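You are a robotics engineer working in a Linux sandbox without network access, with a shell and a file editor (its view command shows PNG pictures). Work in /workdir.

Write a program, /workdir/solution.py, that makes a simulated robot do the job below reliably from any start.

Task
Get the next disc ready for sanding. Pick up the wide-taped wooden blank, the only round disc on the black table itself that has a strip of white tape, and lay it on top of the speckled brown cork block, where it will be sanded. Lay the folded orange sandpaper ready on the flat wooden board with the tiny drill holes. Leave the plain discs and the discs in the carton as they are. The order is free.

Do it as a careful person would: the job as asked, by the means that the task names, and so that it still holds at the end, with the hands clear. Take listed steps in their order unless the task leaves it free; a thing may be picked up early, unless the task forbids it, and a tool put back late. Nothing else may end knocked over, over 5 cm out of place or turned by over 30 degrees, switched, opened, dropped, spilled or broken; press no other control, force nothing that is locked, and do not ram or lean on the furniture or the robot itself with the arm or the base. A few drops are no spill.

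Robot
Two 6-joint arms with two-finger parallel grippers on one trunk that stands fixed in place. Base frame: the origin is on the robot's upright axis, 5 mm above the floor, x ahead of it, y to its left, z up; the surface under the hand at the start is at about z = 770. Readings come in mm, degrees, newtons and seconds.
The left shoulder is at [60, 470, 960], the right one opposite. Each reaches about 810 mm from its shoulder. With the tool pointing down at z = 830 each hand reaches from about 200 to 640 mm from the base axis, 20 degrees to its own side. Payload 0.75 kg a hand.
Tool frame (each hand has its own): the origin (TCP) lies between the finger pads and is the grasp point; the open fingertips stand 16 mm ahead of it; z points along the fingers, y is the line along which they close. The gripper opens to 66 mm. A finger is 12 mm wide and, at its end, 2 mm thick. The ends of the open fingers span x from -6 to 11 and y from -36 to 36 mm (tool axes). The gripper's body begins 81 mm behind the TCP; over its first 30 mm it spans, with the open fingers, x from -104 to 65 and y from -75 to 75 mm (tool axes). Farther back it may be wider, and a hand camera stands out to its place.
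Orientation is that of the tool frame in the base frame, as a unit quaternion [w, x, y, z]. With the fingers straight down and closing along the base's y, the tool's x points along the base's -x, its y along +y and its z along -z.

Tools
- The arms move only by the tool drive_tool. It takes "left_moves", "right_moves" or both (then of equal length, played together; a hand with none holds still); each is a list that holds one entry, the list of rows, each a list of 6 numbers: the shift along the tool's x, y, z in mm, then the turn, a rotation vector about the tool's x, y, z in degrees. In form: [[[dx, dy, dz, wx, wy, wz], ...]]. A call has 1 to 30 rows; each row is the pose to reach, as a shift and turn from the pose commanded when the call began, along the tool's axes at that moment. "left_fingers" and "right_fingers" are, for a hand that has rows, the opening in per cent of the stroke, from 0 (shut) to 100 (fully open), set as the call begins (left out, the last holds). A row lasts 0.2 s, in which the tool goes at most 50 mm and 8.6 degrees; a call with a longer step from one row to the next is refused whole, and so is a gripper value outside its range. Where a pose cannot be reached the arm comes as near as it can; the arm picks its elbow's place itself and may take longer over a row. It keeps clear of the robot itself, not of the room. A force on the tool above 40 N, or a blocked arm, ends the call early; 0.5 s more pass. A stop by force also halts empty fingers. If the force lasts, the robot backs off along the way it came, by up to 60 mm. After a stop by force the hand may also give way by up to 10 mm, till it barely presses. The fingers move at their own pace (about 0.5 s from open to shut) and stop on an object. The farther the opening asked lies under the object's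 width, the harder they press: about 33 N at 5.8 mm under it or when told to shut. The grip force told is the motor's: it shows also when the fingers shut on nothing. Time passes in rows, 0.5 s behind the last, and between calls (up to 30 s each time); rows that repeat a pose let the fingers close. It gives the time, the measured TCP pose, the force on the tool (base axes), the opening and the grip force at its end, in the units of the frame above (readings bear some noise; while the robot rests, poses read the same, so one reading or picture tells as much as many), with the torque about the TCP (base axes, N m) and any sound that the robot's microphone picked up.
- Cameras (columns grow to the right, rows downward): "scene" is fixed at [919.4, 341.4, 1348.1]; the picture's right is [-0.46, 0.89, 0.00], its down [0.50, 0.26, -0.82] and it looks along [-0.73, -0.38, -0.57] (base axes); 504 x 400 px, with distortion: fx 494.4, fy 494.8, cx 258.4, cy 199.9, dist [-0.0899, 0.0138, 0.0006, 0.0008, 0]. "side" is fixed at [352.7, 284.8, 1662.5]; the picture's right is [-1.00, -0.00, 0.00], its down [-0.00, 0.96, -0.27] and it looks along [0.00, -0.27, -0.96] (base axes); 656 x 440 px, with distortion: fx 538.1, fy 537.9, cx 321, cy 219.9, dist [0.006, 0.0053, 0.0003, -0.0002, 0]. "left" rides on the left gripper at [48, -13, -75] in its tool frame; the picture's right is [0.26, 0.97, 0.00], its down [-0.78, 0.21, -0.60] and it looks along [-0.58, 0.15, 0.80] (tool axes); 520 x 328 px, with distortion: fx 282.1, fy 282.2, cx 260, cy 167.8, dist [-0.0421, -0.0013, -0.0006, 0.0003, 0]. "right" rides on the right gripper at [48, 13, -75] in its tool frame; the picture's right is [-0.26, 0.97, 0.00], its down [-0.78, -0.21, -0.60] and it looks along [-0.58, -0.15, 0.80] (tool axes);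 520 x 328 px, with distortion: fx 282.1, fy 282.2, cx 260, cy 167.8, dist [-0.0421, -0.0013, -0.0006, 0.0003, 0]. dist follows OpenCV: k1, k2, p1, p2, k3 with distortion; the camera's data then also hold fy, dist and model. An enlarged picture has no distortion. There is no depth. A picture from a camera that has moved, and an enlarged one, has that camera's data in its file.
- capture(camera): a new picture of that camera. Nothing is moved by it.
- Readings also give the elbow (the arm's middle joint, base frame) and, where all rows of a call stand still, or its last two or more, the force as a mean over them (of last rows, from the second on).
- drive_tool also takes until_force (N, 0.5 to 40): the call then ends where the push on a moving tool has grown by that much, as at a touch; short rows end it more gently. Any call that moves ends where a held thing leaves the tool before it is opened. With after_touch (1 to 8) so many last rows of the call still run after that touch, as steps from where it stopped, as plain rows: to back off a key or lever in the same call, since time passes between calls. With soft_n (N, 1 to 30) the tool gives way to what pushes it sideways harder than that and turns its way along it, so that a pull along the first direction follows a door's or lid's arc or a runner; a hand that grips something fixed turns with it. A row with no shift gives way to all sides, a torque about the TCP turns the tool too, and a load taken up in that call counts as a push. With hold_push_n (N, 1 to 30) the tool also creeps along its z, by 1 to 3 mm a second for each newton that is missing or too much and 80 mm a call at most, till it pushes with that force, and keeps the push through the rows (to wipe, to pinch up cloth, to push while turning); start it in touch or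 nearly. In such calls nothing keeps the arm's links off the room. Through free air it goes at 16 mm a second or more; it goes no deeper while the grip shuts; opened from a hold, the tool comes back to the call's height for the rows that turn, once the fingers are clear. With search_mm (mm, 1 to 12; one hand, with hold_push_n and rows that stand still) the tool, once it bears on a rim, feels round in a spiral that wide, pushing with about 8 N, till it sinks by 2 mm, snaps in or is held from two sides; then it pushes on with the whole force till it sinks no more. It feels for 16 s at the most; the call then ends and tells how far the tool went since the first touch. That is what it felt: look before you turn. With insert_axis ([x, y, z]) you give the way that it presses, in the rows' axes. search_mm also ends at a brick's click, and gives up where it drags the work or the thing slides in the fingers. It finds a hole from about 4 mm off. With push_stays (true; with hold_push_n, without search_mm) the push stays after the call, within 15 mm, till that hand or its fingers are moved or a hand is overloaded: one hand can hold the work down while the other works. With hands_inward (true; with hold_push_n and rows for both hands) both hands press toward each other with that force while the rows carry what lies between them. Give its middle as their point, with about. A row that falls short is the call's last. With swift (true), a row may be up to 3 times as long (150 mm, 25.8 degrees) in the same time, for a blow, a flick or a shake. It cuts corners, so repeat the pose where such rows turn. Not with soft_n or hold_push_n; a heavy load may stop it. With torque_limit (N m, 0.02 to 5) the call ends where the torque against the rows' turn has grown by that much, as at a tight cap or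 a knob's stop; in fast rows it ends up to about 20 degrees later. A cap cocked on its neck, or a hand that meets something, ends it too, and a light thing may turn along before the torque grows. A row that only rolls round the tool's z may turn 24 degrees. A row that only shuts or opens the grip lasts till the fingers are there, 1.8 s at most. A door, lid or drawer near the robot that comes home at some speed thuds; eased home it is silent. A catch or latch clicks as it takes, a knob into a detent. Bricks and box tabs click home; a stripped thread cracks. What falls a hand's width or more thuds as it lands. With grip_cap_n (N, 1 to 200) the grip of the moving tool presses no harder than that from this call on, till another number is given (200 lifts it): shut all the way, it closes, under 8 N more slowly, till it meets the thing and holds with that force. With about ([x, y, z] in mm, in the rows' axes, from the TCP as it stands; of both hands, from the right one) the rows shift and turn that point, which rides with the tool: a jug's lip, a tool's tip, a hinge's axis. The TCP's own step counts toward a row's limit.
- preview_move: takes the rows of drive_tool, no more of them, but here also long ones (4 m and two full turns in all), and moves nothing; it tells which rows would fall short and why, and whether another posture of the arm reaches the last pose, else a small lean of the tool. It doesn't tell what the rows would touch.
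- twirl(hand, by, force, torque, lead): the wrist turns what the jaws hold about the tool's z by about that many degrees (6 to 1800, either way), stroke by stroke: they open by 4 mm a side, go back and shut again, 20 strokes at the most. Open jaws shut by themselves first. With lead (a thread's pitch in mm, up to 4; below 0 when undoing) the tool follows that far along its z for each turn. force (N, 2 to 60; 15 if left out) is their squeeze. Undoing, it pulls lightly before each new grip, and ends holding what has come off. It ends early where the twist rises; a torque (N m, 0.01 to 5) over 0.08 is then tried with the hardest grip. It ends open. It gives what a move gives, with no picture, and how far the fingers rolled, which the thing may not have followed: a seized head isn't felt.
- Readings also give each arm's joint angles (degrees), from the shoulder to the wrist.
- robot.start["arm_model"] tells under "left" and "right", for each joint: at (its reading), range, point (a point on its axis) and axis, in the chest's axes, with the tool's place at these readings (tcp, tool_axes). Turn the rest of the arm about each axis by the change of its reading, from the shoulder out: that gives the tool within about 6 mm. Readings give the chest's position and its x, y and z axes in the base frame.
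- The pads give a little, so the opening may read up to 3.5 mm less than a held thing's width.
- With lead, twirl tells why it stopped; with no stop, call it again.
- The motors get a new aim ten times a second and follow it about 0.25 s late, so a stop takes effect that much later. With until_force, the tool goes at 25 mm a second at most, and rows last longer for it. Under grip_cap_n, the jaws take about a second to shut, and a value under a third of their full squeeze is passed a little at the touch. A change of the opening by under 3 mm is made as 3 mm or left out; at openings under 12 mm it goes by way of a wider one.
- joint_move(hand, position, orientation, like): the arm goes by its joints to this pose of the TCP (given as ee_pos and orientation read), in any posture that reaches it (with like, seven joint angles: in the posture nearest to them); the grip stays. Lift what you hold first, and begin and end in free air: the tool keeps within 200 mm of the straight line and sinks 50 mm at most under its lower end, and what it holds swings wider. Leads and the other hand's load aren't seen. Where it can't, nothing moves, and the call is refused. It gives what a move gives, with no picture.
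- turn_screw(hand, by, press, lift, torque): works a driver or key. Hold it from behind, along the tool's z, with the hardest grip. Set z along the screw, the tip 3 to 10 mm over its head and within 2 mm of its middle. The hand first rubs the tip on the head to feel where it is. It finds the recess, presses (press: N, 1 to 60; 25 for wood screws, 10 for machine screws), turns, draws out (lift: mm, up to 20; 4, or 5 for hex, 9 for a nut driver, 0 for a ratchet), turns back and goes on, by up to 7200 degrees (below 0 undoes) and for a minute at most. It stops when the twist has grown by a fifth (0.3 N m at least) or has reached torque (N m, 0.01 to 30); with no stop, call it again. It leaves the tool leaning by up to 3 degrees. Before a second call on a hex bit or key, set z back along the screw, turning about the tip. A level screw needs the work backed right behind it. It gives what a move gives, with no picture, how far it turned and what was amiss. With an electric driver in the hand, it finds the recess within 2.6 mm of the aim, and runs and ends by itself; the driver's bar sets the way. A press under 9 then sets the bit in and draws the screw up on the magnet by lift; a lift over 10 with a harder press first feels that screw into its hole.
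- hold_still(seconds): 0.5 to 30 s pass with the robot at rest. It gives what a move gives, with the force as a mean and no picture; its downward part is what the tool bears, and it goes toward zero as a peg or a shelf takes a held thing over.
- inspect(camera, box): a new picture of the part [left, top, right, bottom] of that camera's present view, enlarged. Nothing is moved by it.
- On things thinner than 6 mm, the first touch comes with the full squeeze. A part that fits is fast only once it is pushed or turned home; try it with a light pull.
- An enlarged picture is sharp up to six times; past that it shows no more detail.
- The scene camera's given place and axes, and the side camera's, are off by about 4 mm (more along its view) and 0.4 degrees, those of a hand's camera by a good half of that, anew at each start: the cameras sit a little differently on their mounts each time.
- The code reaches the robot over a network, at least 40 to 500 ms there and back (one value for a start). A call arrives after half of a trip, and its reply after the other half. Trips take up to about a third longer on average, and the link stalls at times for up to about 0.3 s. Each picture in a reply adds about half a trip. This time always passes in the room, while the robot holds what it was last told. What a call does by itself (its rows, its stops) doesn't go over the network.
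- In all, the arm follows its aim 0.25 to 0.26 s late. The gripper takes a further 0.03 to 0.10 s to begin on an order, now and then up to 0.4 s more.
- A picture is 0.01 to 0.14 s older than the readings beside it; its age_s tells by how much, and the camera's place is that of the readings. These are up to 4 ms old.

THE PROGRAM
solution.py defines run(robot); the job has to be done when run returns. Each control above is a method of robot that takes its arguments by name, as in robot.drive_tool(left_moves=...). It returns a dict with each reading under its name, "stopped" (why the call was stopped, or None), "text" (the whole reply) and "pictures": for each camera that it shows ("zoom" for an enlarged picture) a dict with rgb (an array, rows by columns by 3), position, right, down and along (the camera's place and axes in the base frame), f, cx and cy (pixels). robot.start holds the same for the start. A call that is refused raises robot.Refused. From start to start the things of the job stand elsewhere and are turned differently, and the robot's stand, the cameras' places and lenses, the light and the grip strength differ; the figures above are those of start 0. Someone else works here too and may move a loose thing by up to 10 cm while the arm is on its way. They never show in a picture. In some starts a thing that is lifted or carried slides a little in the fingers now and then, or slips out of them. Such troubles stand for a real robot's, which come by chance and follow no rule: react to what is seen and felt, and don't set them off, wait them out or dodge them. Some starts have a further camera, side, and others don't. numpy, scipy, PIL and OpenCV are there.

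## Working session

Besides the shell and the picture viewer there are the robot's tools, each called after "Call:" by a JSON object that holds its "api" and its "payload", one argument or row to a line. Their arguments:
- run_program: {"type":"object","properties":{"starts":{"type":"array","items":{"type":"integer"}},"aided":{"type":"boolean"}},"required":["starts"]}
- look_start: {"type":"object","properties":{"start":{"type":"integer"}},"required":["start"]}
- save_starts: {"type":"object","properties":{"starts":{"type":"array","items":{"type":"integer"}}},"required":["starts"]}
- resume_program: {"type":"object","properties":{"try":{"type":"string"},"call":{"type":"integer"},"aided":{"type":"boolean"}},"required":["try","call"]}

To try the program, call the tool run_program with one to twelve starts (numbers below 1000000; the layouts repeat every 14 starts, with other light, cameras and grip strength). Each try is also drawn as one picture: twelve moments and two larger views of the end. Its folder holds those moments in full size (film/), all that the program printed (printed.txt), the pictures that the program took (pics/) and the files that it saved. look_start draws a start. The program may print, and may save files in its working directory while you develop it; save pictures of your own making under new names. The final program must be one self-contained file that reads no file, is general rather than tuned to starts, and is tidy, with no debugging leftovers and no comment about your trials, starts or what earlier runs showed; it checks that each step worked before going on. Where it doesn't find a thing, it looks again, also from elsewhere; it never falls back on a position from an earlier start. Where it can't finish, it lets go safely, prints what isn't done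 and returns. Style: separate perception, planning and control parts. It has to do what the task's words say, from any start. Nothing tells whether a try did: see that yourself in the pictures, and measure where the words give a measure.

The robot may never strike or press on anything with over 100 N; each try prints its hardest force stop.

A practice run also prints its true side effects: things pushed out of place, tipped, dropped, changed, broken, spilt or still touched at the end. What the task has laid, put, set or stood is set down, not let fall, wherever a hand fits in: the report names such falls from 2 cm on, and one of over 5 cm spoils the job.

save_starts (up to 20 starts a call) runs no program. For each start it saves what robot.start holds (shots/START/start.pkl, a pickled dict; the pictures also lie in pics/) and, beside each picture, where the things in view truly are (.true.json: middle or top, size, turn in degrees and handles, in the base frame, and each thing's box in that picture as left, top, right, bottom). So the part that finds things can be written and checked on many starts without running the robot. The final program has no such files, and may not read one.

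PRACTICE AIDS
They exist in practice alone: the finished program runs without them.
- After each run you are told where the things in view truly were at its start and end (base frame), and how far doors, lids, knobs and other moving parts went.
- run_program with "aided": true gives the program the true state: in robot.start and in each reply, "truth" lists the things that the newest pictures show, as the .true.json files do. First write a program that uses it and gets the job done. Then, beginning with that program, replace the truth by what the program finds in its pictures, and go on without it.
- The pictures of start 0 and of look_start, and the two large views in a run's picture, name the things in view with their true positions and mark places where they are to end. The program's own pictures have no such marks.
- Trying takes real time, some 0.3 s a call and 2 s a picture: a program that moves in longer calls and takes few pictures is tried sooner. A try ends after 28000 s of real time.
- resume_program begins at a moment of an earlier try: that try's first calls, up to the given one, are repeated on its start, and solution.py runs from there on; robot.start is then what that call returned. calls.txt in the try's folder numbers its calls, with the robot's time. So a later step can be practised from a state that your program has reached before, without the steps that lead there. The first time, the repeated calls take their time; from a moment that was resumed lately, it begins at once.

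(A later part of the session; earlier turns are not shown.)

View /tmp/fc.png

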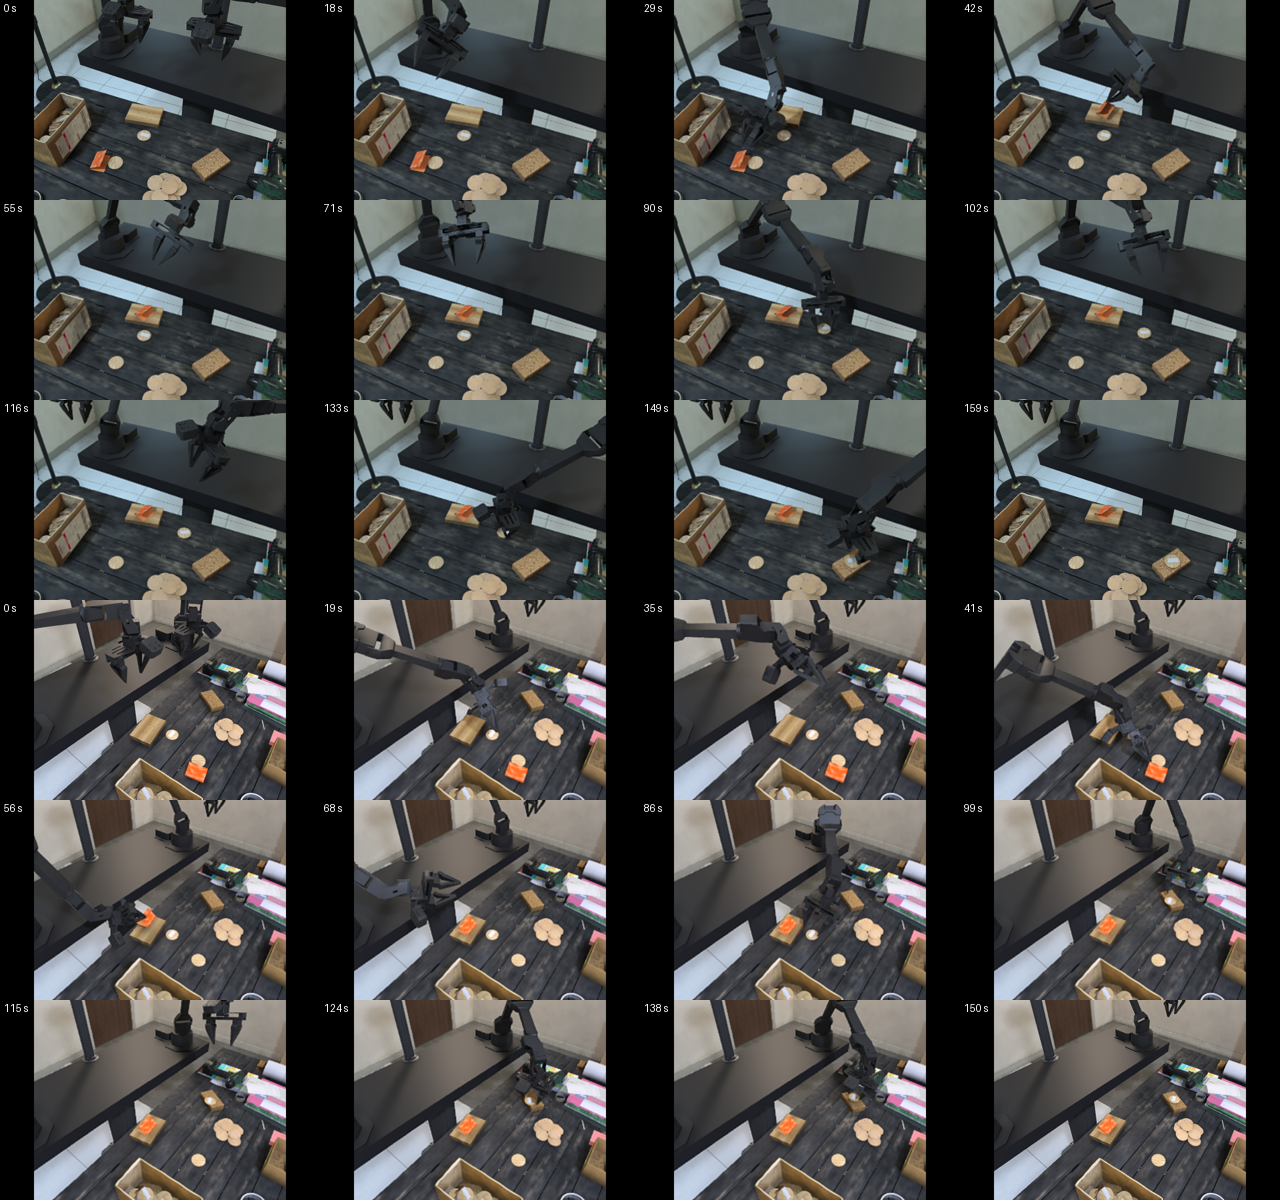

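Call:
{"api": "run_program", "payload": {
  "starts": [567465,333036,190503,684747,180188,116615,110778,379341]
}}

```text
start 567465: the program ran to its end; ended at 95 s after 53 calls; force stops 0; side effects: none; picture: runs/024_start567465/film.png
truly, at the start (base frame, mm): wide-taped wooden blank middle [424.0, -6.0, 782.0], turned -86.0 degrees; sanding block middle [339.0, 106.0, 795.0], turned 118.0 degrees; folded sandpaper middle [589.0, -82.0, 790.0], its own corners [[551.0, -65.0, 781.0], [553.0, -73.0, 812.0], [615.0, -56.0, 812.0], [613.0, -48.0, 781.0]], 53% lying open; scrap backing board top [375.0, -125.0, 798.0], turned 85.0 degrees; white tape strip middle [421.0, -4.0, 784.0], turned -82.0 degrees; sanded wooden disc middle [553.0, 170.0, 789.0], turned -86.0 degrees; sanded wooden disc middle [547.0, 156.0, 782.0], turned -86.0 degrees; sanded wooden disc middle [554.0, 140.0, 785.0], turned -86.0 degrees; sanded wooden disc middle [559.0, 189.0, 785.0], turned -86.0 degrees; sanded wooden disc middle [569.0, 164.0, 792.0], turned -86.0 degrees; sanded wooden disc middle [575.0, 118.0, 786.0], turned -87.0 degrees; sanded wooden disc middle [599.0, 185.0, 782.0], turned -86.0 degrees; sanded wooden disc middle [611.0, 152.0, 788.0], turned -86.0 degrees; sanded wooden disc middle [610.0, 179.0, 785.0], turned -86.0 degrees; scrap backing board middle [375.0, -125.0, 789.0], turned 85.0 degrees; sanded wooden disc middle [624.0, 129.0, 782.0], turned -86.0 degrees
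truly, at the end (base frame, mm): wide-taped wooden blank middle [341.0, 108.0, 812.0], turned -88.0 degrees; sanding block middle [341.0, 110.0, 795.0], turned 118.0 degrees; folded sandpaper middle [375.0, -129.0, 808.0], its own corners [[344.0, -101.0, 799.0], [344.0, -109.0, 830.0], [408.0, -113.0, 830.0], [408.0, -104.0, 799.0]], 53% lying open; scrap backing board top [375.0, -125.0, 798.0], turned 85.0 degrees; drill battery middle [296.0, 467.0, 816.0], turned -86.0 degrees; cordless drill middle [392.0, 443.0, 820.0], turned -86.0 degrees; drill trigger middle [419.0, 473.0, 817.0], slid to -0.0 (shut 0.0, open 8.0); black cash book cover middle [363.0, 498.0, 788.0], turned to -0.0 degrees (shut 0.0, open 175.0); black cash book middle [364.0, 497.0, 785.0], turned -86.0 degrees; drill direction switch middle [434.0, 453.0, 820.0], slid to 3.0 (shut -3.0, open 3.0); drill torque collar middle [468.0, 494.0, 818.0], turned to 288.0 degrees (shut 0.0, open 288.0); patterned exercise book cover middle [439.0, 499.0, 792.0], turned to -0.0 degrees (shut 0.0, open 175.0); patterned exercise book middle [439.0, 497.0, 790.0], turned -83.0 degrees; chuck sleeve middle [471.0, 524.0, 818.0], turned to 0.0 degrees (shut 0.0, open 180.0); stapled order booklet middle [448.0, 471.0, 781.0], turned -80.0 degrees; drill speed slider middle [495.0, 453.0, 818.0], slid to 0.0 (shut 0.0, open 10.0)
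truly, parts that move: drill trigger slides from 0 (shut) to 8 (open) mm: -0 at the start, -0 to -0 on the way, -0 at the end; black cash book cover turns from 0 (shut) to 175 (open) degrees: -0 at the start, -0 to -0 on the way, -0 at the end; drill direction switch slides from -3 (shut) to 3 (open) mm: 3 at the start, 3 to 3 on the way, 3 at the end; drill torque collar turns from 0 (shut) to 288 (open) degrees: 288 at the start, 288 to 288 on the way, 288 at the end; patterned exercise book cover turns from 0 (shut) to 175 (open) degrees: -0 at the start, -0 to -0 on the way, -0 at the end; chuck sleeve turns from 0 (shut) to 180 (open) degrees: 0 at the start, 0 to 0 on the way, 0 at the end; drill speed slider slides from 0 (shut) to 10 (open) mm: 0 at the start, 0 to 0 on the way, 0 at the end
Done: the taped disc lies on the cork block and the sandpaper on the drilled board.

start 333036: the program ran to its end; ended at 94 s after 54 calls; force stops 0; side effects: none; picture: runs/024_start333036/film.png
truly, at the start (base frame, mm): wide-taped wooden blank middle [407.0, 86.0, 777.0], turned -84.0 degrees; sanding block middle [361.0, 173.0, 790.0], turned -119.0 degrees; folded sandpaper middle [575.0, 17.0, 785.0], its own corners [[536.0, 32.0, 775.0], [539.0, 24.0, 806.0], [600.0, 44.0, 806.0], [597.0, 52.0, 775.0]], 53% lying open; scrap backing board top [374.0, -1.0, 793.0], turned 16.0 degrees; scrap backing board middle [374.0, -1.0, 784.0], turned 16.0 degrees; white tape strip middle [527.0, -163.0, 856.0], turned -16.0 degrees; wooden key fob middle [498.0, -190.0, 840.0], turned -67.0 degrees; narrow-taped wooden blank middle [531.0, -170.0, 852.0], turned -82.0 degrees; wooden blank middle [524.0, -133.0, 829.0], turned 15.0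 degrees; wooden blank middle [538.0, -181.0, 846.0], turned -44.0 degrees; wooden blank middle [547.0, -174.0, 847.0], turned -11.0 degrees; wooden blank middle [559.0, -174.0, 846.0], turned 54.0 degrees; wooden blank middle [574.0, -143.0, 851.0], turned 126.0 degrees; wooden blank middle [557.0, -159.0, 835.0], turned -25.0 degrees; wooden blank middle [569.0, -164.0, 848.0], turned -7.0 degrees; open carton middle [564.0, -154.0, 842.0], turned -82.0 degrees
truly, at the end (base frame, mm): wide-taped wooden blank middle [358.0, 170.0, 807.0], turned -82.0 degrees; sanding block middle [358.0, 172.0, 790.0], turned -119.0 degrees; folded sandpaper middle [374.0, -1.0, 803.0], its own corners [[356.0, 36.0, 793.0], [353.0, 29.0, 824.0], [410.0, 1.0, 824.0], [414.0, 9.0, 793.0]], 54% lying open; scrap backing board top [374.0, -1.0, 793.0], turned 16.0 degrees; drill battery middle [262.0, 555.0, 811.0], turned -84.0 degrees; cordless drill middle [358.0, 534.0, 814.0], turned -84.0 degrees; black cash book cover middle [328.0, 588.0, 782.0], turned to -0.0 degrees (shut 0.0, open 175.0); black cash book middle [328.0, 587.0, 779.0], turned -84.0 degrees; patterned exercise book cover middle [404.0, 592.0, 786.0], turned to -0.0 degrees (shut 0.0, open 175.0); patterned exercise book middle [404.0, 590.0, 784.0], turned -81.0 degrees; stapled order booklet middle [413.0, 564.0, 776.0], turned -78.0 degrees; chuck sleeve middle [435.0, 618.0, 813.0], turned to 0.0 degrees (shut 0.0, open 180.0); paper receipt middle [482.0, 605.0, 787.0], its own corners [[455.0, 645.0, 787.0], [463.0, 560.0, 787.0], [509.0, 565.0, 787.0], [501.0, 649.0, 787.0]], 100% lying open; white tape strip middle [355.0, 172.0, 808.0], turned -78.0 degrees; white paper sheet middle [566.0, 560.0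, 811.0], its own corners [[483.0, 549.0, 810.0], [525.0, 487.0, 810.0], [649.0, 570.0, 810.0], [608.0, 632.0, 810.0]], 100% lying open; wooden key fob middle [498.0, -190.0, 840.0], turned -67.0 degrees
truly, parts that move: drill direction switch slides from -3 (shut) to 3 (open) mm: 3 at the start, 3 to 3 on the way, 3 at the end; drill trigger slides from 0 (shut) to 8 (open) mm: -0 at the start, -0 to -0 on the way, -0 at the end; black cash book cover turns from 0 (shut) to 175 (open) degrees: -0 at the start, -0 to -0 on the way, -0 at the end; drill torque collar turns from 0 (shut) to 288 (open) degrees: 288 at the start, 288 to 288 on the way, 288 at the end; patterned exercise book cover turns from 0 (shut) to 175 (open) degrees: -0 at the start, -0 to -0 on the way, -0 at the end; chuck sleeve turns from 0 (shut) to 180 (open) degrees: 0 at the start, 0 to 0 on the way, 0 at the end
Done: the taped disc lies on the cork block and the sandpaper on the drilled board.

start 190503: the program ran to its end; ended at 98 s after 53 calls; force stops 0; side effects: none; picture: runs/024_start190503/film.png
truly, at the start (base frame, mm): wide-taped wooden blank middle [378.0, 41.0, 782.0], turned -89.0 degrees; sanding block middle [390.0, 158.0, 796.0], turned -57.0 degrees; folded sandpaper middle [539.0, -42.0, 791.0], its own corners [[502.0, -24.0, 781.0], [504.0, -32.0, 812.0], [566.0, -18.0, 812.0], [564.0, -10.0, 781.0]], 53% lying open; scrap backing board top [323.0, -97.0, 799.0], turned 82.0 degrees; white tape strip middle [475.0, -217.0, 862.0], turned -21.0 degrees; wooden key fob middle [444.0, -242.0, 846.0], turned -72.0 degrees; narrow-taped wooden blank middle [479.0, -225.0, 858.0], turned -87.0 degrees; wooden blank middle [475.0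, -187.0, 835.0], turned 10.0 degrees; wooden blank middle [463.0, -188.0, 826.0], turned 97.0 degrees; scrap backing board middle [323.0, -97.0, 790.0], turned 82.0 degrees; wooden blank middle [485.0, -236.0, 852.0], turned -49.0 degrees; wooden blank middle [494.0, -230.0, 853.0], turned -16.0 degrees; shrink-wrapped fob pack middle [437.0, -242.0, 813.0], turned -87.0 degrees; wooden blank middle [439.0, -192.0, 801.0], turned 84.0 degrees; wooden blank middle [506.0, -231.0, 852.0], turned 49.0 degrees; wooden blank middle [485.0, -198.0, 824.0], turned 5.0 degrees
truly, at the end (base frame, mm): wide-taped wooden blank middle [392.0, 157.0, 812.0], turned -80.0 degrees; sanding block middle [390.0, 158.0, 796.0], turned -57.0 degrees; folded sandpaper middle [322.0, -91.0, 809.0], its own corners [[299.0, -57.0, 799.0], [297.0, -65.0, 830.0], [358.0, -84.0, 830.0], [360.0, -76.0, 799.0]], 53% lying open; scrap backing board top [323.0, -97.0, 799.0], turned 82.0 degrees; drill battery middle [274.0, 521.0, 817.0], turned -89.0 degrees; cordless drill middle [368.0, 491.0, 820.0], turned -89.0 degrees; drill trigger middle [397.0, 520.0, 818.0], slid to -0.0 (shut 0.0, open 8.0); drill direction switch middle [410.0, 499.0, 821.0], slid to 3.0 (shut -3.0, open 3.0); black cash book cover middle [342.0, 548.0, 788.0], turned to -0.0 degrees (shut 0.0, open 175.0); black cash book middle [342.0, 547.0, 785.0], turned -89.0 degrees; drill torque collar middle [446.0, 538.0, 818.0], turned to 288.0 degrees (shut 0.0, open 288.0); patterned exercise book cover middle [418.0, 545.0, 792.0], turned to -0.0 degrees (shut 0.0, open 175.0); patterned exercise book middle [418.0, 543.0, 790.0], turned -86.0 degrees; drill speed slider middle [471.0, 497.0, 818.0], slid to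 0.0 (shut 0.0, open 10.0); chuck sleeve middle [451.0, 569.0, 818.0], turned to 0.0 degrees (shut 0.0, open 180.0); stapled order booklet middle [425.0, 517.0, 782.0], turned -83.0 degrees
truly, parts that move: drill trigger slides from 0 (shut) to 8 (open) mm: -0 at the start, -0 to -0 on the way, -0 at the end; drill direction switch slides from -3 (shut) to 3 (open) mm: 3 at the start, 3 to 3 on the way, 3 at the end; black cash book cover turns from 0 (shut) to 175 (open) degrees: -0 at the start, -0 to -0 on the way, -0 at the end; drill torque collar turns from 0 (shut) to 288 (open) degrees: 288 at the start, 288 to 288 on the way, 288 at the end; patterned exercise book cover turns from 0 (shut) to 175 (open) degrees: -0 at the start, -0 to -0 on the way, -0 at the end; drill speed slider slides from 0 (shut) to 10 (open) mm: 0 at the start, 0 to 0 on the way, 0 at the end; chuck sleeve turns from 0 (shut) to 180 (open) degrees: 0 at the start, 0 to 0 on the way, 0 at the end
Done: the taped disc lies on the cork block and the sandpaper on the drilled board.

start 684747: the program ran to its end; ended at 79 s after 53 calls; force stops 0; side effects: none; picture: runs/024_start684747/film.png
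truly, at the start (base frame, mm): wide-taped wooden blank middle [419.0, -11.0, 783.0], turned -84.0 degrees; sanding block middle [319.0, 165.0, 796.0], turned -28.0 degrees; folded sandpaper middle [587.0, -80.0, 792.0], its own corners [[549.0, -65.0, 782.0], [551.0, -73.0, 813.0], [612.0, -53.0, 813.0], [610.0, -45.0, 782.0]], 53% lying open; scrap backing board top [363.0, -178.0, 799.0], turned 96.0 degrees; scrap backing board middle [363.0, -178.0, 790.0], turned 96.0 degrees; white tape strip middle [540.0, -260.0, 862.0], turned -16.0 degrees; wooden key fob middle [511.0, -287.0, 846.0], turned -67.0 degrees; wooden blank middle [537.0, -230.0, 836.0], turned 15.0 degrees; narrow-taped wooden blank middle [544.0, -267.0, 859.0], turned -82.0 degrees; wooden blank middle [552.0, -278.0, 853.0], turned -44.0 degrees; shrink-wrapped fob pack middle [505.0, -288.0, 814.0], turned -81.0 degrees; wooden blank middle [560.0, -271.0, 853.0], turned -11.0 degrees; wooden blank middle [587.0, -240.0, 857.0], turned 126.0 degrees; wooden blank middle [570.0, -256.0, 842.0], turned -25.0 degrees; wooden blank middle [572.0, -271.0, 852.0], turned 54.0 degrees; wooden blank middle [567.0, -229.0, 821.0], turned -169.0 degrees
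truly, at the end (base frame, mm): wide-taped wooden blank middle [322.0, 165.0, 813.0], turned -81.0 degrees; sanding block middle [321.0, 168.0, 796.0], turned -28.0 degrees; folded sandpaper middle [362.0, -182.0, 810.0], its own corners [[344.0, -144.0, 800.0], [340.0, -152.0, 831.0], [398.0, -179.0, 831.0], [402.0, -171.0, 800.0]], 54% lying open; scrap backing board top [363.0, -178.0, 799.0], turned 96.0 degrees; drill battery middle [272.0, 456.0, 817.0], turned -84.0 degrees; cordless drill middle [368.0, 436.0, 821.0], turned -84.0 degrees; black cash book cover middle [338.0, 490.0, 789.0], turned to -0.0 degrees (shut 0.0, open 175.0); black cash book middle [338.0, 488.0, 786.0], turned -83.0 degrees; drill torque collar middle [442.0, 489.0, 819.0], turned to 288.0 degrees (shut 0.0, open 288.0); chuck sleeve middle [444.0, 520.0, 819.0], turned to 0.0 degrees (shut 0.0, open 180.0); patterned exercise book cover middle [413.0, 494.0, 793.0], turned to -0.0 degrees (shut 0.0, open 175.0); patterned exercise book middle [413.0, 492.0, 791.0], turned -81.0 degrees; stapled order booklet middle [423.0, 466.0, 782.0], turned -77.0 degrees; drill speed slider middle [471.0, 450.0, 819.0], slid to 0.0 (shut 0.0, open 10.0); paper receipt middle [492.0, 507.0, 794.0], its own corners [[464.0, 547.0, 793.0], [473.0, 462.0, 793.0], [519.0, 467.0, 793.0], [510.0, 552.0, 793.0]], 100% lying open; wooden key fob middle [511.0, -287.0, 846.0], turned -67.0 degrees
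truly, parts that move: drill trigger slides from 0 (shut) to 8 (open) mm: -0 at the start, -0 to -0 on the way, -0 at the end; black cash book cover turns from 0 (shut) to 175 (open) degrees: -0 at the start, -0 to -0 on the way, -0 at the end; drill direction switch slides from -3 (shut) to 3 (open) mm: 3 at the start, 3 to 3 on the way, 3 at the end; drill torque collar turns from 0 (shut) to 288 (open) degrees: 288 at the start, 288 to 288 on the way, 288 at the end; chuck sleeve turns from 0 (shut) to 180 (open) degrees: 0 at the start, 0 to 0 on the way, 0 at the end; patterned exercise book cover turns from 0 (shut) to 175 (open) degrees: -0 at the start, -0 to -0 on the way, -0 at the end; drill speed slider slides from 0 (shut) to 10 (open) mm: 0 at the start, 0 to 0 on the way, 0 at the end
Done: the taped disc lies on the cork block and the sandpaper on the drilled board.

start 180188: the program ran to its end; ended at 80 s after 53 calls; force stops 0; side effects: none; picture: runs/024_start180188/film.png
truly, at the start (base frame, mm): wide-taped wooden blank middle [408.0, 78.0, 780.0], turned -84.0 degrees; sanding block middle [297.0, 160.0, 793.0], turned -111.0 degrees; folded sandpaper middle [576.0, 10.0, 788.0], its own corners [[538.0, 25.0, 778.0], [540.0, 17.0, 809.0], [601.0, 37.0, 809.0], [598.0, 45.0, 778.0]], 53% lying open; scrap backing board top [444.0, -36.0, 796.0], turned 6.0 degrees; scrap backing board middle [444.0, -36.0, 787.0], turned 6.0 degrees; white tape strip middle [529.0, -170.0, 859.0], turned -16.0 degrees; narrow-taped wooden blank middle [534.0, -178.0, 855.0], turned -81.0 degrees; wooden blank middle [526.0, -140.0, 832.0], turned 15.0 degrees; wooden blank middle [541.0, -188.0, 849.0], turned -43.0 degrees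; wooden blank middle [549.0, -181.0, 850.0], turned -11.0 degrees; wooden blank middle [577.0, -150.0, 854.0], turned 126.0 degrees; wooden blank middle [562.0, -181.0, 849.0], turned 54.0 degrees; wooden blank middle [560.0, -166.0, 838.0], turned -25.0 degrees; white tape strip middle [405.0, 80.0, 781.0], turned -80.0 degrees; wooden blank middle [571.0, -171.0, 851.0], turned -7.0 degrees; open carton middle [567.0, -161.0, 845.0], turned -81.0 degrees
truly, at the end (base frame, mm): wide-taped wooden blank middle [293.0, 162.0, 810.0], turned -74.0 degrees; sanding block middle [294.0, 163.0, 793.0], turned -111.0 degrees; folded sandpaper middle [445.0, -38.0, 806.0], its own corners [[410.0, -15.0, 796.0], [411.0, -24.0, 827.0], [475.0, -17.0, 827.0], [474.0, -8.0, 796.0]], 54% lying open; scrap backing board top [444.0, -36.0, 796.0], turned 6.0 degrees; cordless drill middle [355.0, 525.0, 817.0], turned -84.0 degrees; drill torque collar middle [429.0, 579.0, 815.0], turned to 288.0 degrees (shut 0.0, open 288.0); chuck sleeve middle [431.0, 610.0, 816.0], turned to 0.0 degrees (shut 0.0, open 180.0); patterned exercise book cover middle [400.0, 583.0, 789.0], turned to -0.0 degrees (shut 0.0, open 175.0); patterned exercise book middle [400.0, 582.0, 787.0], turned -81.0 degrees; white paper sheet middle [563.0, 553.0, 814.0], its own corners [[480.0, 541.0, 813.0], [522.0, 479.0, 813.0], [646.0, 564.0, 813.0], [604.0, 626.0, 813.0]], 100% lying open; stapled order booklet middle [410.0, 556.0, 779.0], turned -77.0 degrees; paper receipt middle [479.0, 597.0, 790.0], its own corners [[451.0, 636.0, 790.0], [460.0, 552.0, 790.0], [506.0, 557.0, 790.0], [497.0, 641.0, 790.0]], 100% lying open; drill battery middle [259.0, 545.0, 814.0], turned -84.0 degrees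; black cash book cover middle [325.0, 579.0, 785.0], turned to -0.0 degrees (shut 0.0, open 175.0); black cash book middle [325.0, 578.0, 782.0], turned -83.0 degrees; plastic document sleeve middle [596.0, 558.0, 812.0], turned -84.0 degrees
truly, parts that move: drill direction switch slides from -3 (shut) to 3 (open) mm: 3 at the start, 3 to 3 on the way, 3 at the end; drill speed slider slides from 0 (shut) to 10 (open) mm: 0 at the start, 0 to 0 on the way, 0 at the end; drill trigger slides from 0 (shut) to 8 (open) mm: -0 at the start, -0 to -0 on the way, -0 at the end; drill torque collar turns from 0 (shut) to 288 (open) degrees: 288 at the start, 288 to 288 on the way, 288 at the end; chuck sleeve turns from 0 (shut) to 180 (open) degrees: 0 at the start, 0 to 0 on the way, 0 at the end; patterned exercise book cover turns from 0 (shut) to 175 (open) degrees: -0 at the start, -0 to -0 on the way, -0 at the end; black cash book cover turns from 0 (shut) to 175 (open) degrees: -0 at the start, -0 to -0 on the way, -0 at the end
Done: the taped disc lies on the cork block and the sandpaper on the drilled board.

start 116615: the program ran to its end; ended at 103 s after 53 calls; force stops 0; side effects: none; picture: runs/024_start116615/film.png
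truly, at the start (base frame, mm): wide-taped wooden blank middle [352.0, 44.0, 768.0], turned -90.0 degrees; sanding block middle [300.0, 253.0, 781.0], turned 86.0 degrees; folded sandpaper middle [513.0, -42.0, 777.0], its own corners [[476.0, -23.0, 767.0], [477.0, -31.0, 798.0], [540.0, -18.0, 798.0], [538.0, -9.0, 767.0]], 53% lying open; scrap backing board top [274.0, -87.0, 784.0], turned -147.0 degrees; white tape strip middle [349.0, 46.0, 770.0], turned -86.0 degrees; sanded wooden disc middle [491.0, 181.0, 771.0], turned -90.0 degrees; scrap backing board middle [274.0, -87.0, 775.0], turned -147.0 degrees; sanded wooden disc middle [485.0, 198.0, 768.0], turned -90.0 degrees; sanded wooden disc middle [492.0, 212.0, 775.0], turned -90.0 degrees; sanded wooden disc middle [507.0, 204.0, 778.0], turned -89.0 degrees; sanded wooden disc middle [511.0, 159.0, 773.0], turned -90.0 degrees; white tape strip middle [447.0, -216.0, 847.0], turned -22.0 degrees; sanded wooden disc middle [499.0, 230.0, 771.0], turned -90.0 degrees; wooden key fob middle [416.0, -240.0, 831.0], turned -73.0 degrees; narrow-taped wooden blank middle [451.0, -224.0, 844.0], turned -87.0 degrees; wooden blank middle [447.0, -186.0, 821.0], turned 9.0 degrees
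truly, at the end (base frame, mm): wide-taped wooden blank middle [301.0, 255.0, 798.0], turned -92.0 degrees; sanding block middle [303.0, 257.0, 781.0], turned 86.0 degrees; folded sandpaper middle [273.0, -87.0, 795.0], its own corners [[244.0, -58.0, 785.0], [243.0, -66.0, 816.0], [307.0, -73.0, 816.0], [308.0, -65.0, 785.0]], 53% lying open; scrap backing board top [274.0, -87.0, 784.0], turned -147.0 degrees; drill battery middle [253.0, 524.0, 802.0], turned -90.0 degrees; cordless drill middle [346.0, 494.0, 806.0], turned -90.0 degrees; drill trigger middle [376.0, 522.0, 803.0], slid to -0.0 (shut 0.0, open 8.0); drill direction switch middle [389.0, 501.0, 807.0], slid to 3.0 (shut -3.0, open 3.0); black cash book cover middle [322.0, 550.0, 774.0], turned to -0.0 degrees (shut 0.0, open 175.0); black cash book middle [322.0, 549.0, 771.0], turned -89.0 degrees; drill torque collar middle [425.0, 540.0, 804.0], turned to 288.0 degrees (shut 0.0, open 288.0); drill speed slider middle [450.0, 498.0, 804.0], slid to 0.0 (shut 0.0, open 10.0); patterned exercise book cover middle [397.0, 547.0, 778.0], turned to -0.0 degrees (shut 0.0, open 175.0); patterned exercise book middle [397.0, 545.0, 776.0], turned -87.0 degrees; chuck sleeve middle [431.0, 570.0, 804.0], turned to 0.0 degrees (shut 0.0, open 180.0); drill chuck middle [431.0, 574.0, 804.0], turned to 0.0 degrees (shut 0.0, open 360.0)
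truly, parts that move: drill trigger slides from 0 (shut) to 8 (open) mm: -0 at the start, -0 to -0 on the way, -0 at the end; drill direction switch slides from -3 (shut) to 3 (open) mm: 3 at the start, 3 to 3 on the way, 3 at the end; black cash book cover turns from 0 (shut) to 175 (open) degrees: -0 at the start, -0 to -0 on the way, -0 at the end; drill torque collar turns from 0 (shut) to 288 (open) degrees: 288 at the start, 288 to 288 on the way, 288 at the end; drill speed slider slides from 0 (shut) to 10 (open) mm: 0 at the start, 0 to 0 on the way, 0 at the end; patterned exercise book cover turns from 0 (shut) to 175 (open) degrees: -0 at the start, -0 to -0 on the way, -0 at the end; chuck sleeve turns from 0 (shut) to 180 (open) degrees: 0 at the start, 0 to 0 on the way, 0 at the end; drill chuck turns from 0 (shut) to 360 (open) degrees: 0 at the start, 0 to 0 on the way, 0 at the end
Done: the taped disc lies on the cork block and the sandpaper on the drilled board.

start 110778: the program ran to its end; ended at 93 s after 57 calls; force stops 0; side effects: none; picture: runs/024_start110778/film.png
truly, at the start (base frame, mm): wide-taped wooden blank middle [420.0, 116.0, 782.0], turned -95.0 degrees; sanding block middle [319.0, 195.0, 796.0], turned 118.0 degrees; folded sandpaper middle [571.0, 16.0, 791.0], its own corners [[536.0, 38.0, 781.0], [537.0, 30.0, 812.0], [601.0, 37.0, 812.0], [600.0, 46.0, 781.0]], 53% lying open; scrap backing board top [309.0, -37.0, 799.0], turned 125.0 degrees; scrap backing board middle [309.0, -37.0, 790.0], turned 125.0 degrees; white tape strip middle [490.0, -151.0, 862.0], turned -27.0 degrees; wooden key fob middle [456.0, -172.0, 846.0], turned -78.0 degrees; narrow-taped wooden blank middle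 [493.0, -159.0, 858.0], turned -93.0 degrees; wooden blank middle [493.0, -121.0, 835.0], turned 4.0 degrees; wooden blank middle [498.0, -171.0, 852.0], turned -55.0 degrees; shrink-wrapped fob pack middle [450.0, -172.0, 813.0], turned -93.0 degrees; wooden blank middle [507.0, -166.0, 853.0], turned -22.0 degrees; wooden blank middle [519.0, -168.0, 852.0], turned 43.0 degrees; wooden blank middle [520.0, -153.0, 841.0], turned -36.0 degrees; wooden blank middle [540.0, -141.0, 856.0], turned 115.0 degrees; wooden blank middle [531.0, -160.0, 854.0], turned -18.0 degrees
truly, at the end (base frame, mm): wide-taped wooden blank middle [318.0, 194.0, 812.0], turned -98.0 degrees; sanding block middle [319.0, 195.0, 796.0], turned 118.0 degrees; folded sandpaper middle [307.0, -34.0, 809.0], its own corners [[289.0, 3.0, 799.0], [286.0, -5.0, 830.0], [343.0, -32.0, 830.0], [347.0, -25.0, 799.0]], 53% lying open; scrap backing board top [309.0, -37.0, 799.0], turned 125.0 degrees; drill battery middle [366.0, 604.0, 817.0], turned -95.0 degrees; cordless drill middle [457.0, 565.0, 820.0], turned -95.0 degrees; drill trigger middle [488.0, 590.0, 818.0], slid to -0.0 (shut 0.0, open 8.0); black cash book cover middle [437.0, 624.0, 788.0], turned to -0.0 degrees (shut 0.0, open 175.0); black cash book middle [437.0, 622.0, 785.0], turned -95.0 degrees; white tape strip middle [316.0, 196.0, 814.0], turned -94.0 degrees; drill torque collar middle [540.0, 603.0, 818.0], turned to 288.0 degrees (shut 0.0, open 288.0); patterned exercise book cover middle [512.0, 613.0, 792.0], turned to -0.0 degrees (shut 0.0, open 175.0); patterned exercise book middle [512.0, 611.0, 790.0], turned -92.0 degrees; stapled order booklet middle [516.0, 584.0, 782.0], turned -89.0 degrees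; chuck sleeve middle [548.0, 633.0, 818.0], turned to 0.0 degrees (shut 0.0, open 180.0); wooden key fob middle [456.0, -172.0, 846.0], turned -78.0 degrees
truly, parts that move: drill direction switch slides from -3 (shut) to 3 (open) mm: 3 at the start, 3 to 3 on the way, 3 at the end; drill trigger slides from 0 (shut) to 8 (open) mm: -0 at the start, -0 to -0 on the way, -0 at the end; black cash book cover turns from 0 (shut) to 175 (open) degrees: -0 at the start, -0 to -0 on the way, -0 at the end; drill torque collar turns from 0 (shut) to 288 (open) degrees: 288 at the start, 288 to 288 on the way, 288 at the end; patterned exercise book cover turns from 0 (shut) to 175 (open) degrees: -0 at the start, -0 to -0 on the way, -0 at the end; chuck sleeve turns from 0 (shut) to 180 (open) degrees: 0 at the start, 0 to 0 on the way, 0 at the end
Done: the taped disc lies on the cork block and the sandpaper on the drilled board.

start 379341: the program ran to its end; ended at 122 s after 78 calls; force stops 0; side effects: none; picture: runs/024_start379341/film.png
truly, at the start (base frame, mm): wide-taped wooden blank middle [380.0, 27.0, 774.0], turned -87.0 degrees; sanding block middle [323.0, 207.0, 787.0], turned 122.0 degrees; folded sandpaper middle [544.0, -52.0, 783.0], its own corners [[506.0, -35.0, 773.0], [508.0, -43.0, 804.0], [570.0, -26.0, 804.0], [568.0, -18.0, 773.0]], 53% lying open; scrap backing board top [362.0, -72.0, 790.0], turned -26.0 degrees; scrap backing board middle [362.0, -72.0, 781.0], turned -26.0 degrees; white tape strip middle [377.0, 29.0, 776.0], turned -83.0 degrees; white tape strip middle [485.0, -229.0, 853.0], turned -20.0 degrees; wooden blank middle [484.0, -198.0, 827.0], turned 12.0 degrees; wooden key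 fob middle [455.0, -254.0, 837.0], turned -70.0 degrees; narrow-taped wooden blank middle [489.0, -236.0, 850.0], turned -85.0 degrees; sanded wooden disc middle [513.0, 201.0, 781.0], turned -88.0 degrees; sanded wooden disc middle [506.0, 187.0, 774.0], turned -87.0 degrees; sanded wooden disc middle [513.0, 170.0, 777.0], turned -87.0 degrees; sanded wooden disc middle [529.0, 194.0, 784.0], turned -87.0 degrees; sanded wooden disc middle [519.0, 220.0, 777.0], turned -87.0 degrees; wooden blank middle [496.0, -247.0, 844.0], turned -47.0 degrees
truly, at the end (base frame, mm): wide-taped wooden blank middle [324.0, 205.0, 804.0], turned -86.0 degrees; sanding block middle [323.0, 207.0, 787.0], turned 122.0 degrees; folded sandpaper middle [360.0, -76.0, 801.0], its own corners [[327.0, -51.0, 791.0], [327.0, -60.0, 822.0], [391.0, -57.0, 822.0], [391.0, -49.0, 791.0]], 51% lying open; scrap backing board top [362.0, -72.0, 790.0], turned -26.0 degrees; drill battery middle [261.0, 503.0, 808.0], turned -87.0 degrees; cordless drill middle [356.0, 477.0, 812.0], turned -87.0 degrees; black cash book cover middle [329.0, 532.0, 780.0], turned to -0.0 degrees (shut 0.0, open 175.0); black cash book middle [329.0, 531.0, 777.0], turned -87.0 degrees; patterned exercise book cover middle [405.0, 532.0, 784.0], turned to -0.0 degrees (shut 0.0, open 175.0); patterned exercise book middle [405.0, 530.0, 782.0], turned -84.0 degrees; stapled order booklet middle [413.0, 503.0, 773.0], turned -81.0 degrees; white tape strip middle [321.0, 207.0, 806.0], turned -82.0 degrees; wooden key fob middle [455.0, -254.0, 837.0], turned -70.0 degrees; shrink-wrapped fob pack middle [449.0, -254.0, 805.0], turned -85.0 degrees; narrow-taped wooden blank middle [489.0, -236.0, 850.0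], turned -85.0 degrees; white tape strip middle [485.0, -229.0, 853.0], turned -20.0 degrees
truly, parts that move: drill trigger slides from 0 (shut) to 8 (open) mm: -0 at the start, -0 to -0 on the way, -0 at the end; drill direction switch slides from -3 (shut) to 3 (open) mm: 3 at the start, 3 to 3 on the way, 3 at the end; black cash book cover turns from 0 (shut) to 175 (open) degrees: -0 at the start, -0 to -0 on the way, -0 at the end; drill torque collar turns from 0 (shut) to 288 (open) degrees: 288 at the start, 288 to 288 on the way, 288 at the end; patterned exercise book cover turns from 0 (shut) to 175 (open) degrees: -0 at the start, -0 to -0 on the way, -0 at the end; chuck sleeve turns from 0 (shut) to 180 (open) degrees: 0 at the start, 0 to 0 on the way, 0 at the end
Setback: things are not as surveyed at the sandpaper.
Done: the taped disc lies on the cork block and the sandpaper on the drilled board.
```

```bash
cd /workdir && cmp solution.py dev/sol.py && echo same; grep -n -i -E "truth|open\(|pickle|imwrite|np\.save|debug|trial|sleep|^import|^from|print\(" solution.py; wc -l solution.py
```

```text
same
7:import copy
8:from dataclasses import dataclass, field, replace
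9:from functools import lru_cache
10:from itertools import product
12:import cv2
13:import numpy as np
14:from scipy import ndimage
15:from scipy.signal import find_peaks
16:from scipy.spatial.transform import Rotation
1544:        print(f"Setback: {setback}.")
1568:        print(f"Not done: the {job.shape.name} is not seen to lie well on the {job.base.name}.")
1570:        print("Done: the taped disc lies on the cork block and the sandpaper on the drilled board.")
1570 solution.py
```

```bash
cd /workdir/runs/024_start379341 && awk '{printf "%s:%s ", $2,substr($4,1,3)}' calls.txt
```

```text
1.8:joi 3.9:joi 4.0:ins 4.2:ins 4.4:ins 4.6:ins 16.4:joi 19.2:dri 19.3:cap 20.0:ins 22.3:dri 24.8:dri 26.0:dri 29.9:joi 30.0:ins 30.2:ins 30.4:ins 30.6:ins 35.5:joi 38.4:dri 38.5:cap 39.0:ins 41.6:dri 41.7:cap 43.6:dri 46.0:dri 47.5:dri 49.3:dri 52.8:dri 52.9:ins 53.1:cap 54.9:dri 58.4:dri 58.5:ins 58.7:ins 58.9:ins 59.1:ins 61.4:ins 61.6:ins 61.8:ins 62.0:ins 65.4:dri 69.2:dri 69.3:cap 71.2:dri 73.1:dri 74.5:dri 76.8:dri 79.2:dri 80.7:dri 83.3:joi 83.5:ins 83.7:ins 83.9:ins 84.1:ins 90.0:joi 92.9:dri 93.0:cap 93.5:ins 95.9:dri 96.0:cap 98.8:dri 100.3:dri 102.6:dri 106.0:dri 106.2:ins 106.4:cap 108.3:dri 110.2:dri 112.4:dri 114.5:dri 116.9:dri 118.8:dri 121.4:joi 121.5:ins 121.8:ins 121.9:ins 122.2:ins 
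```

View /workdir/runs/024_start379341/film.png

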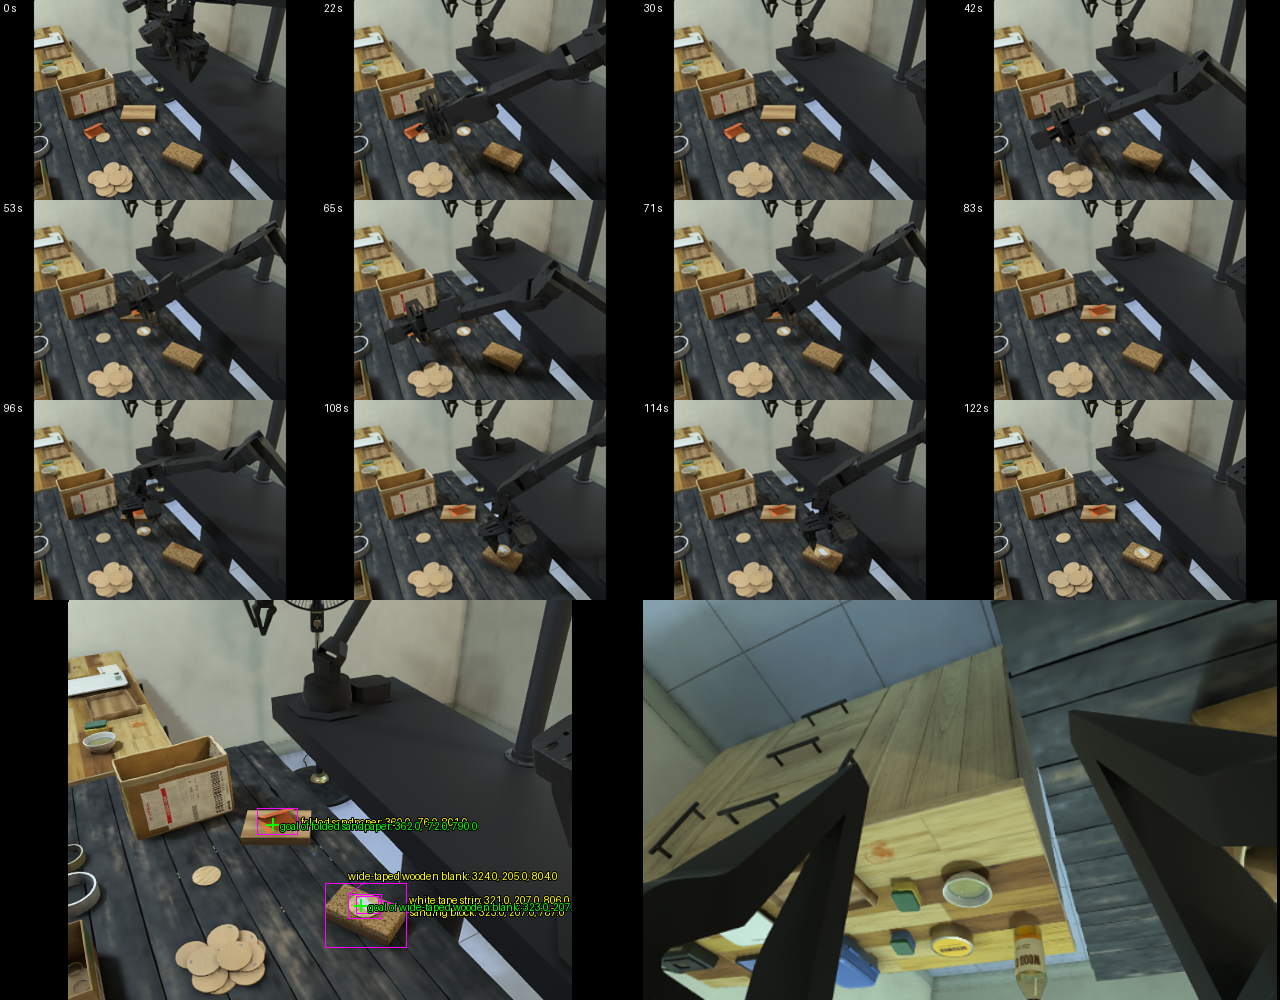

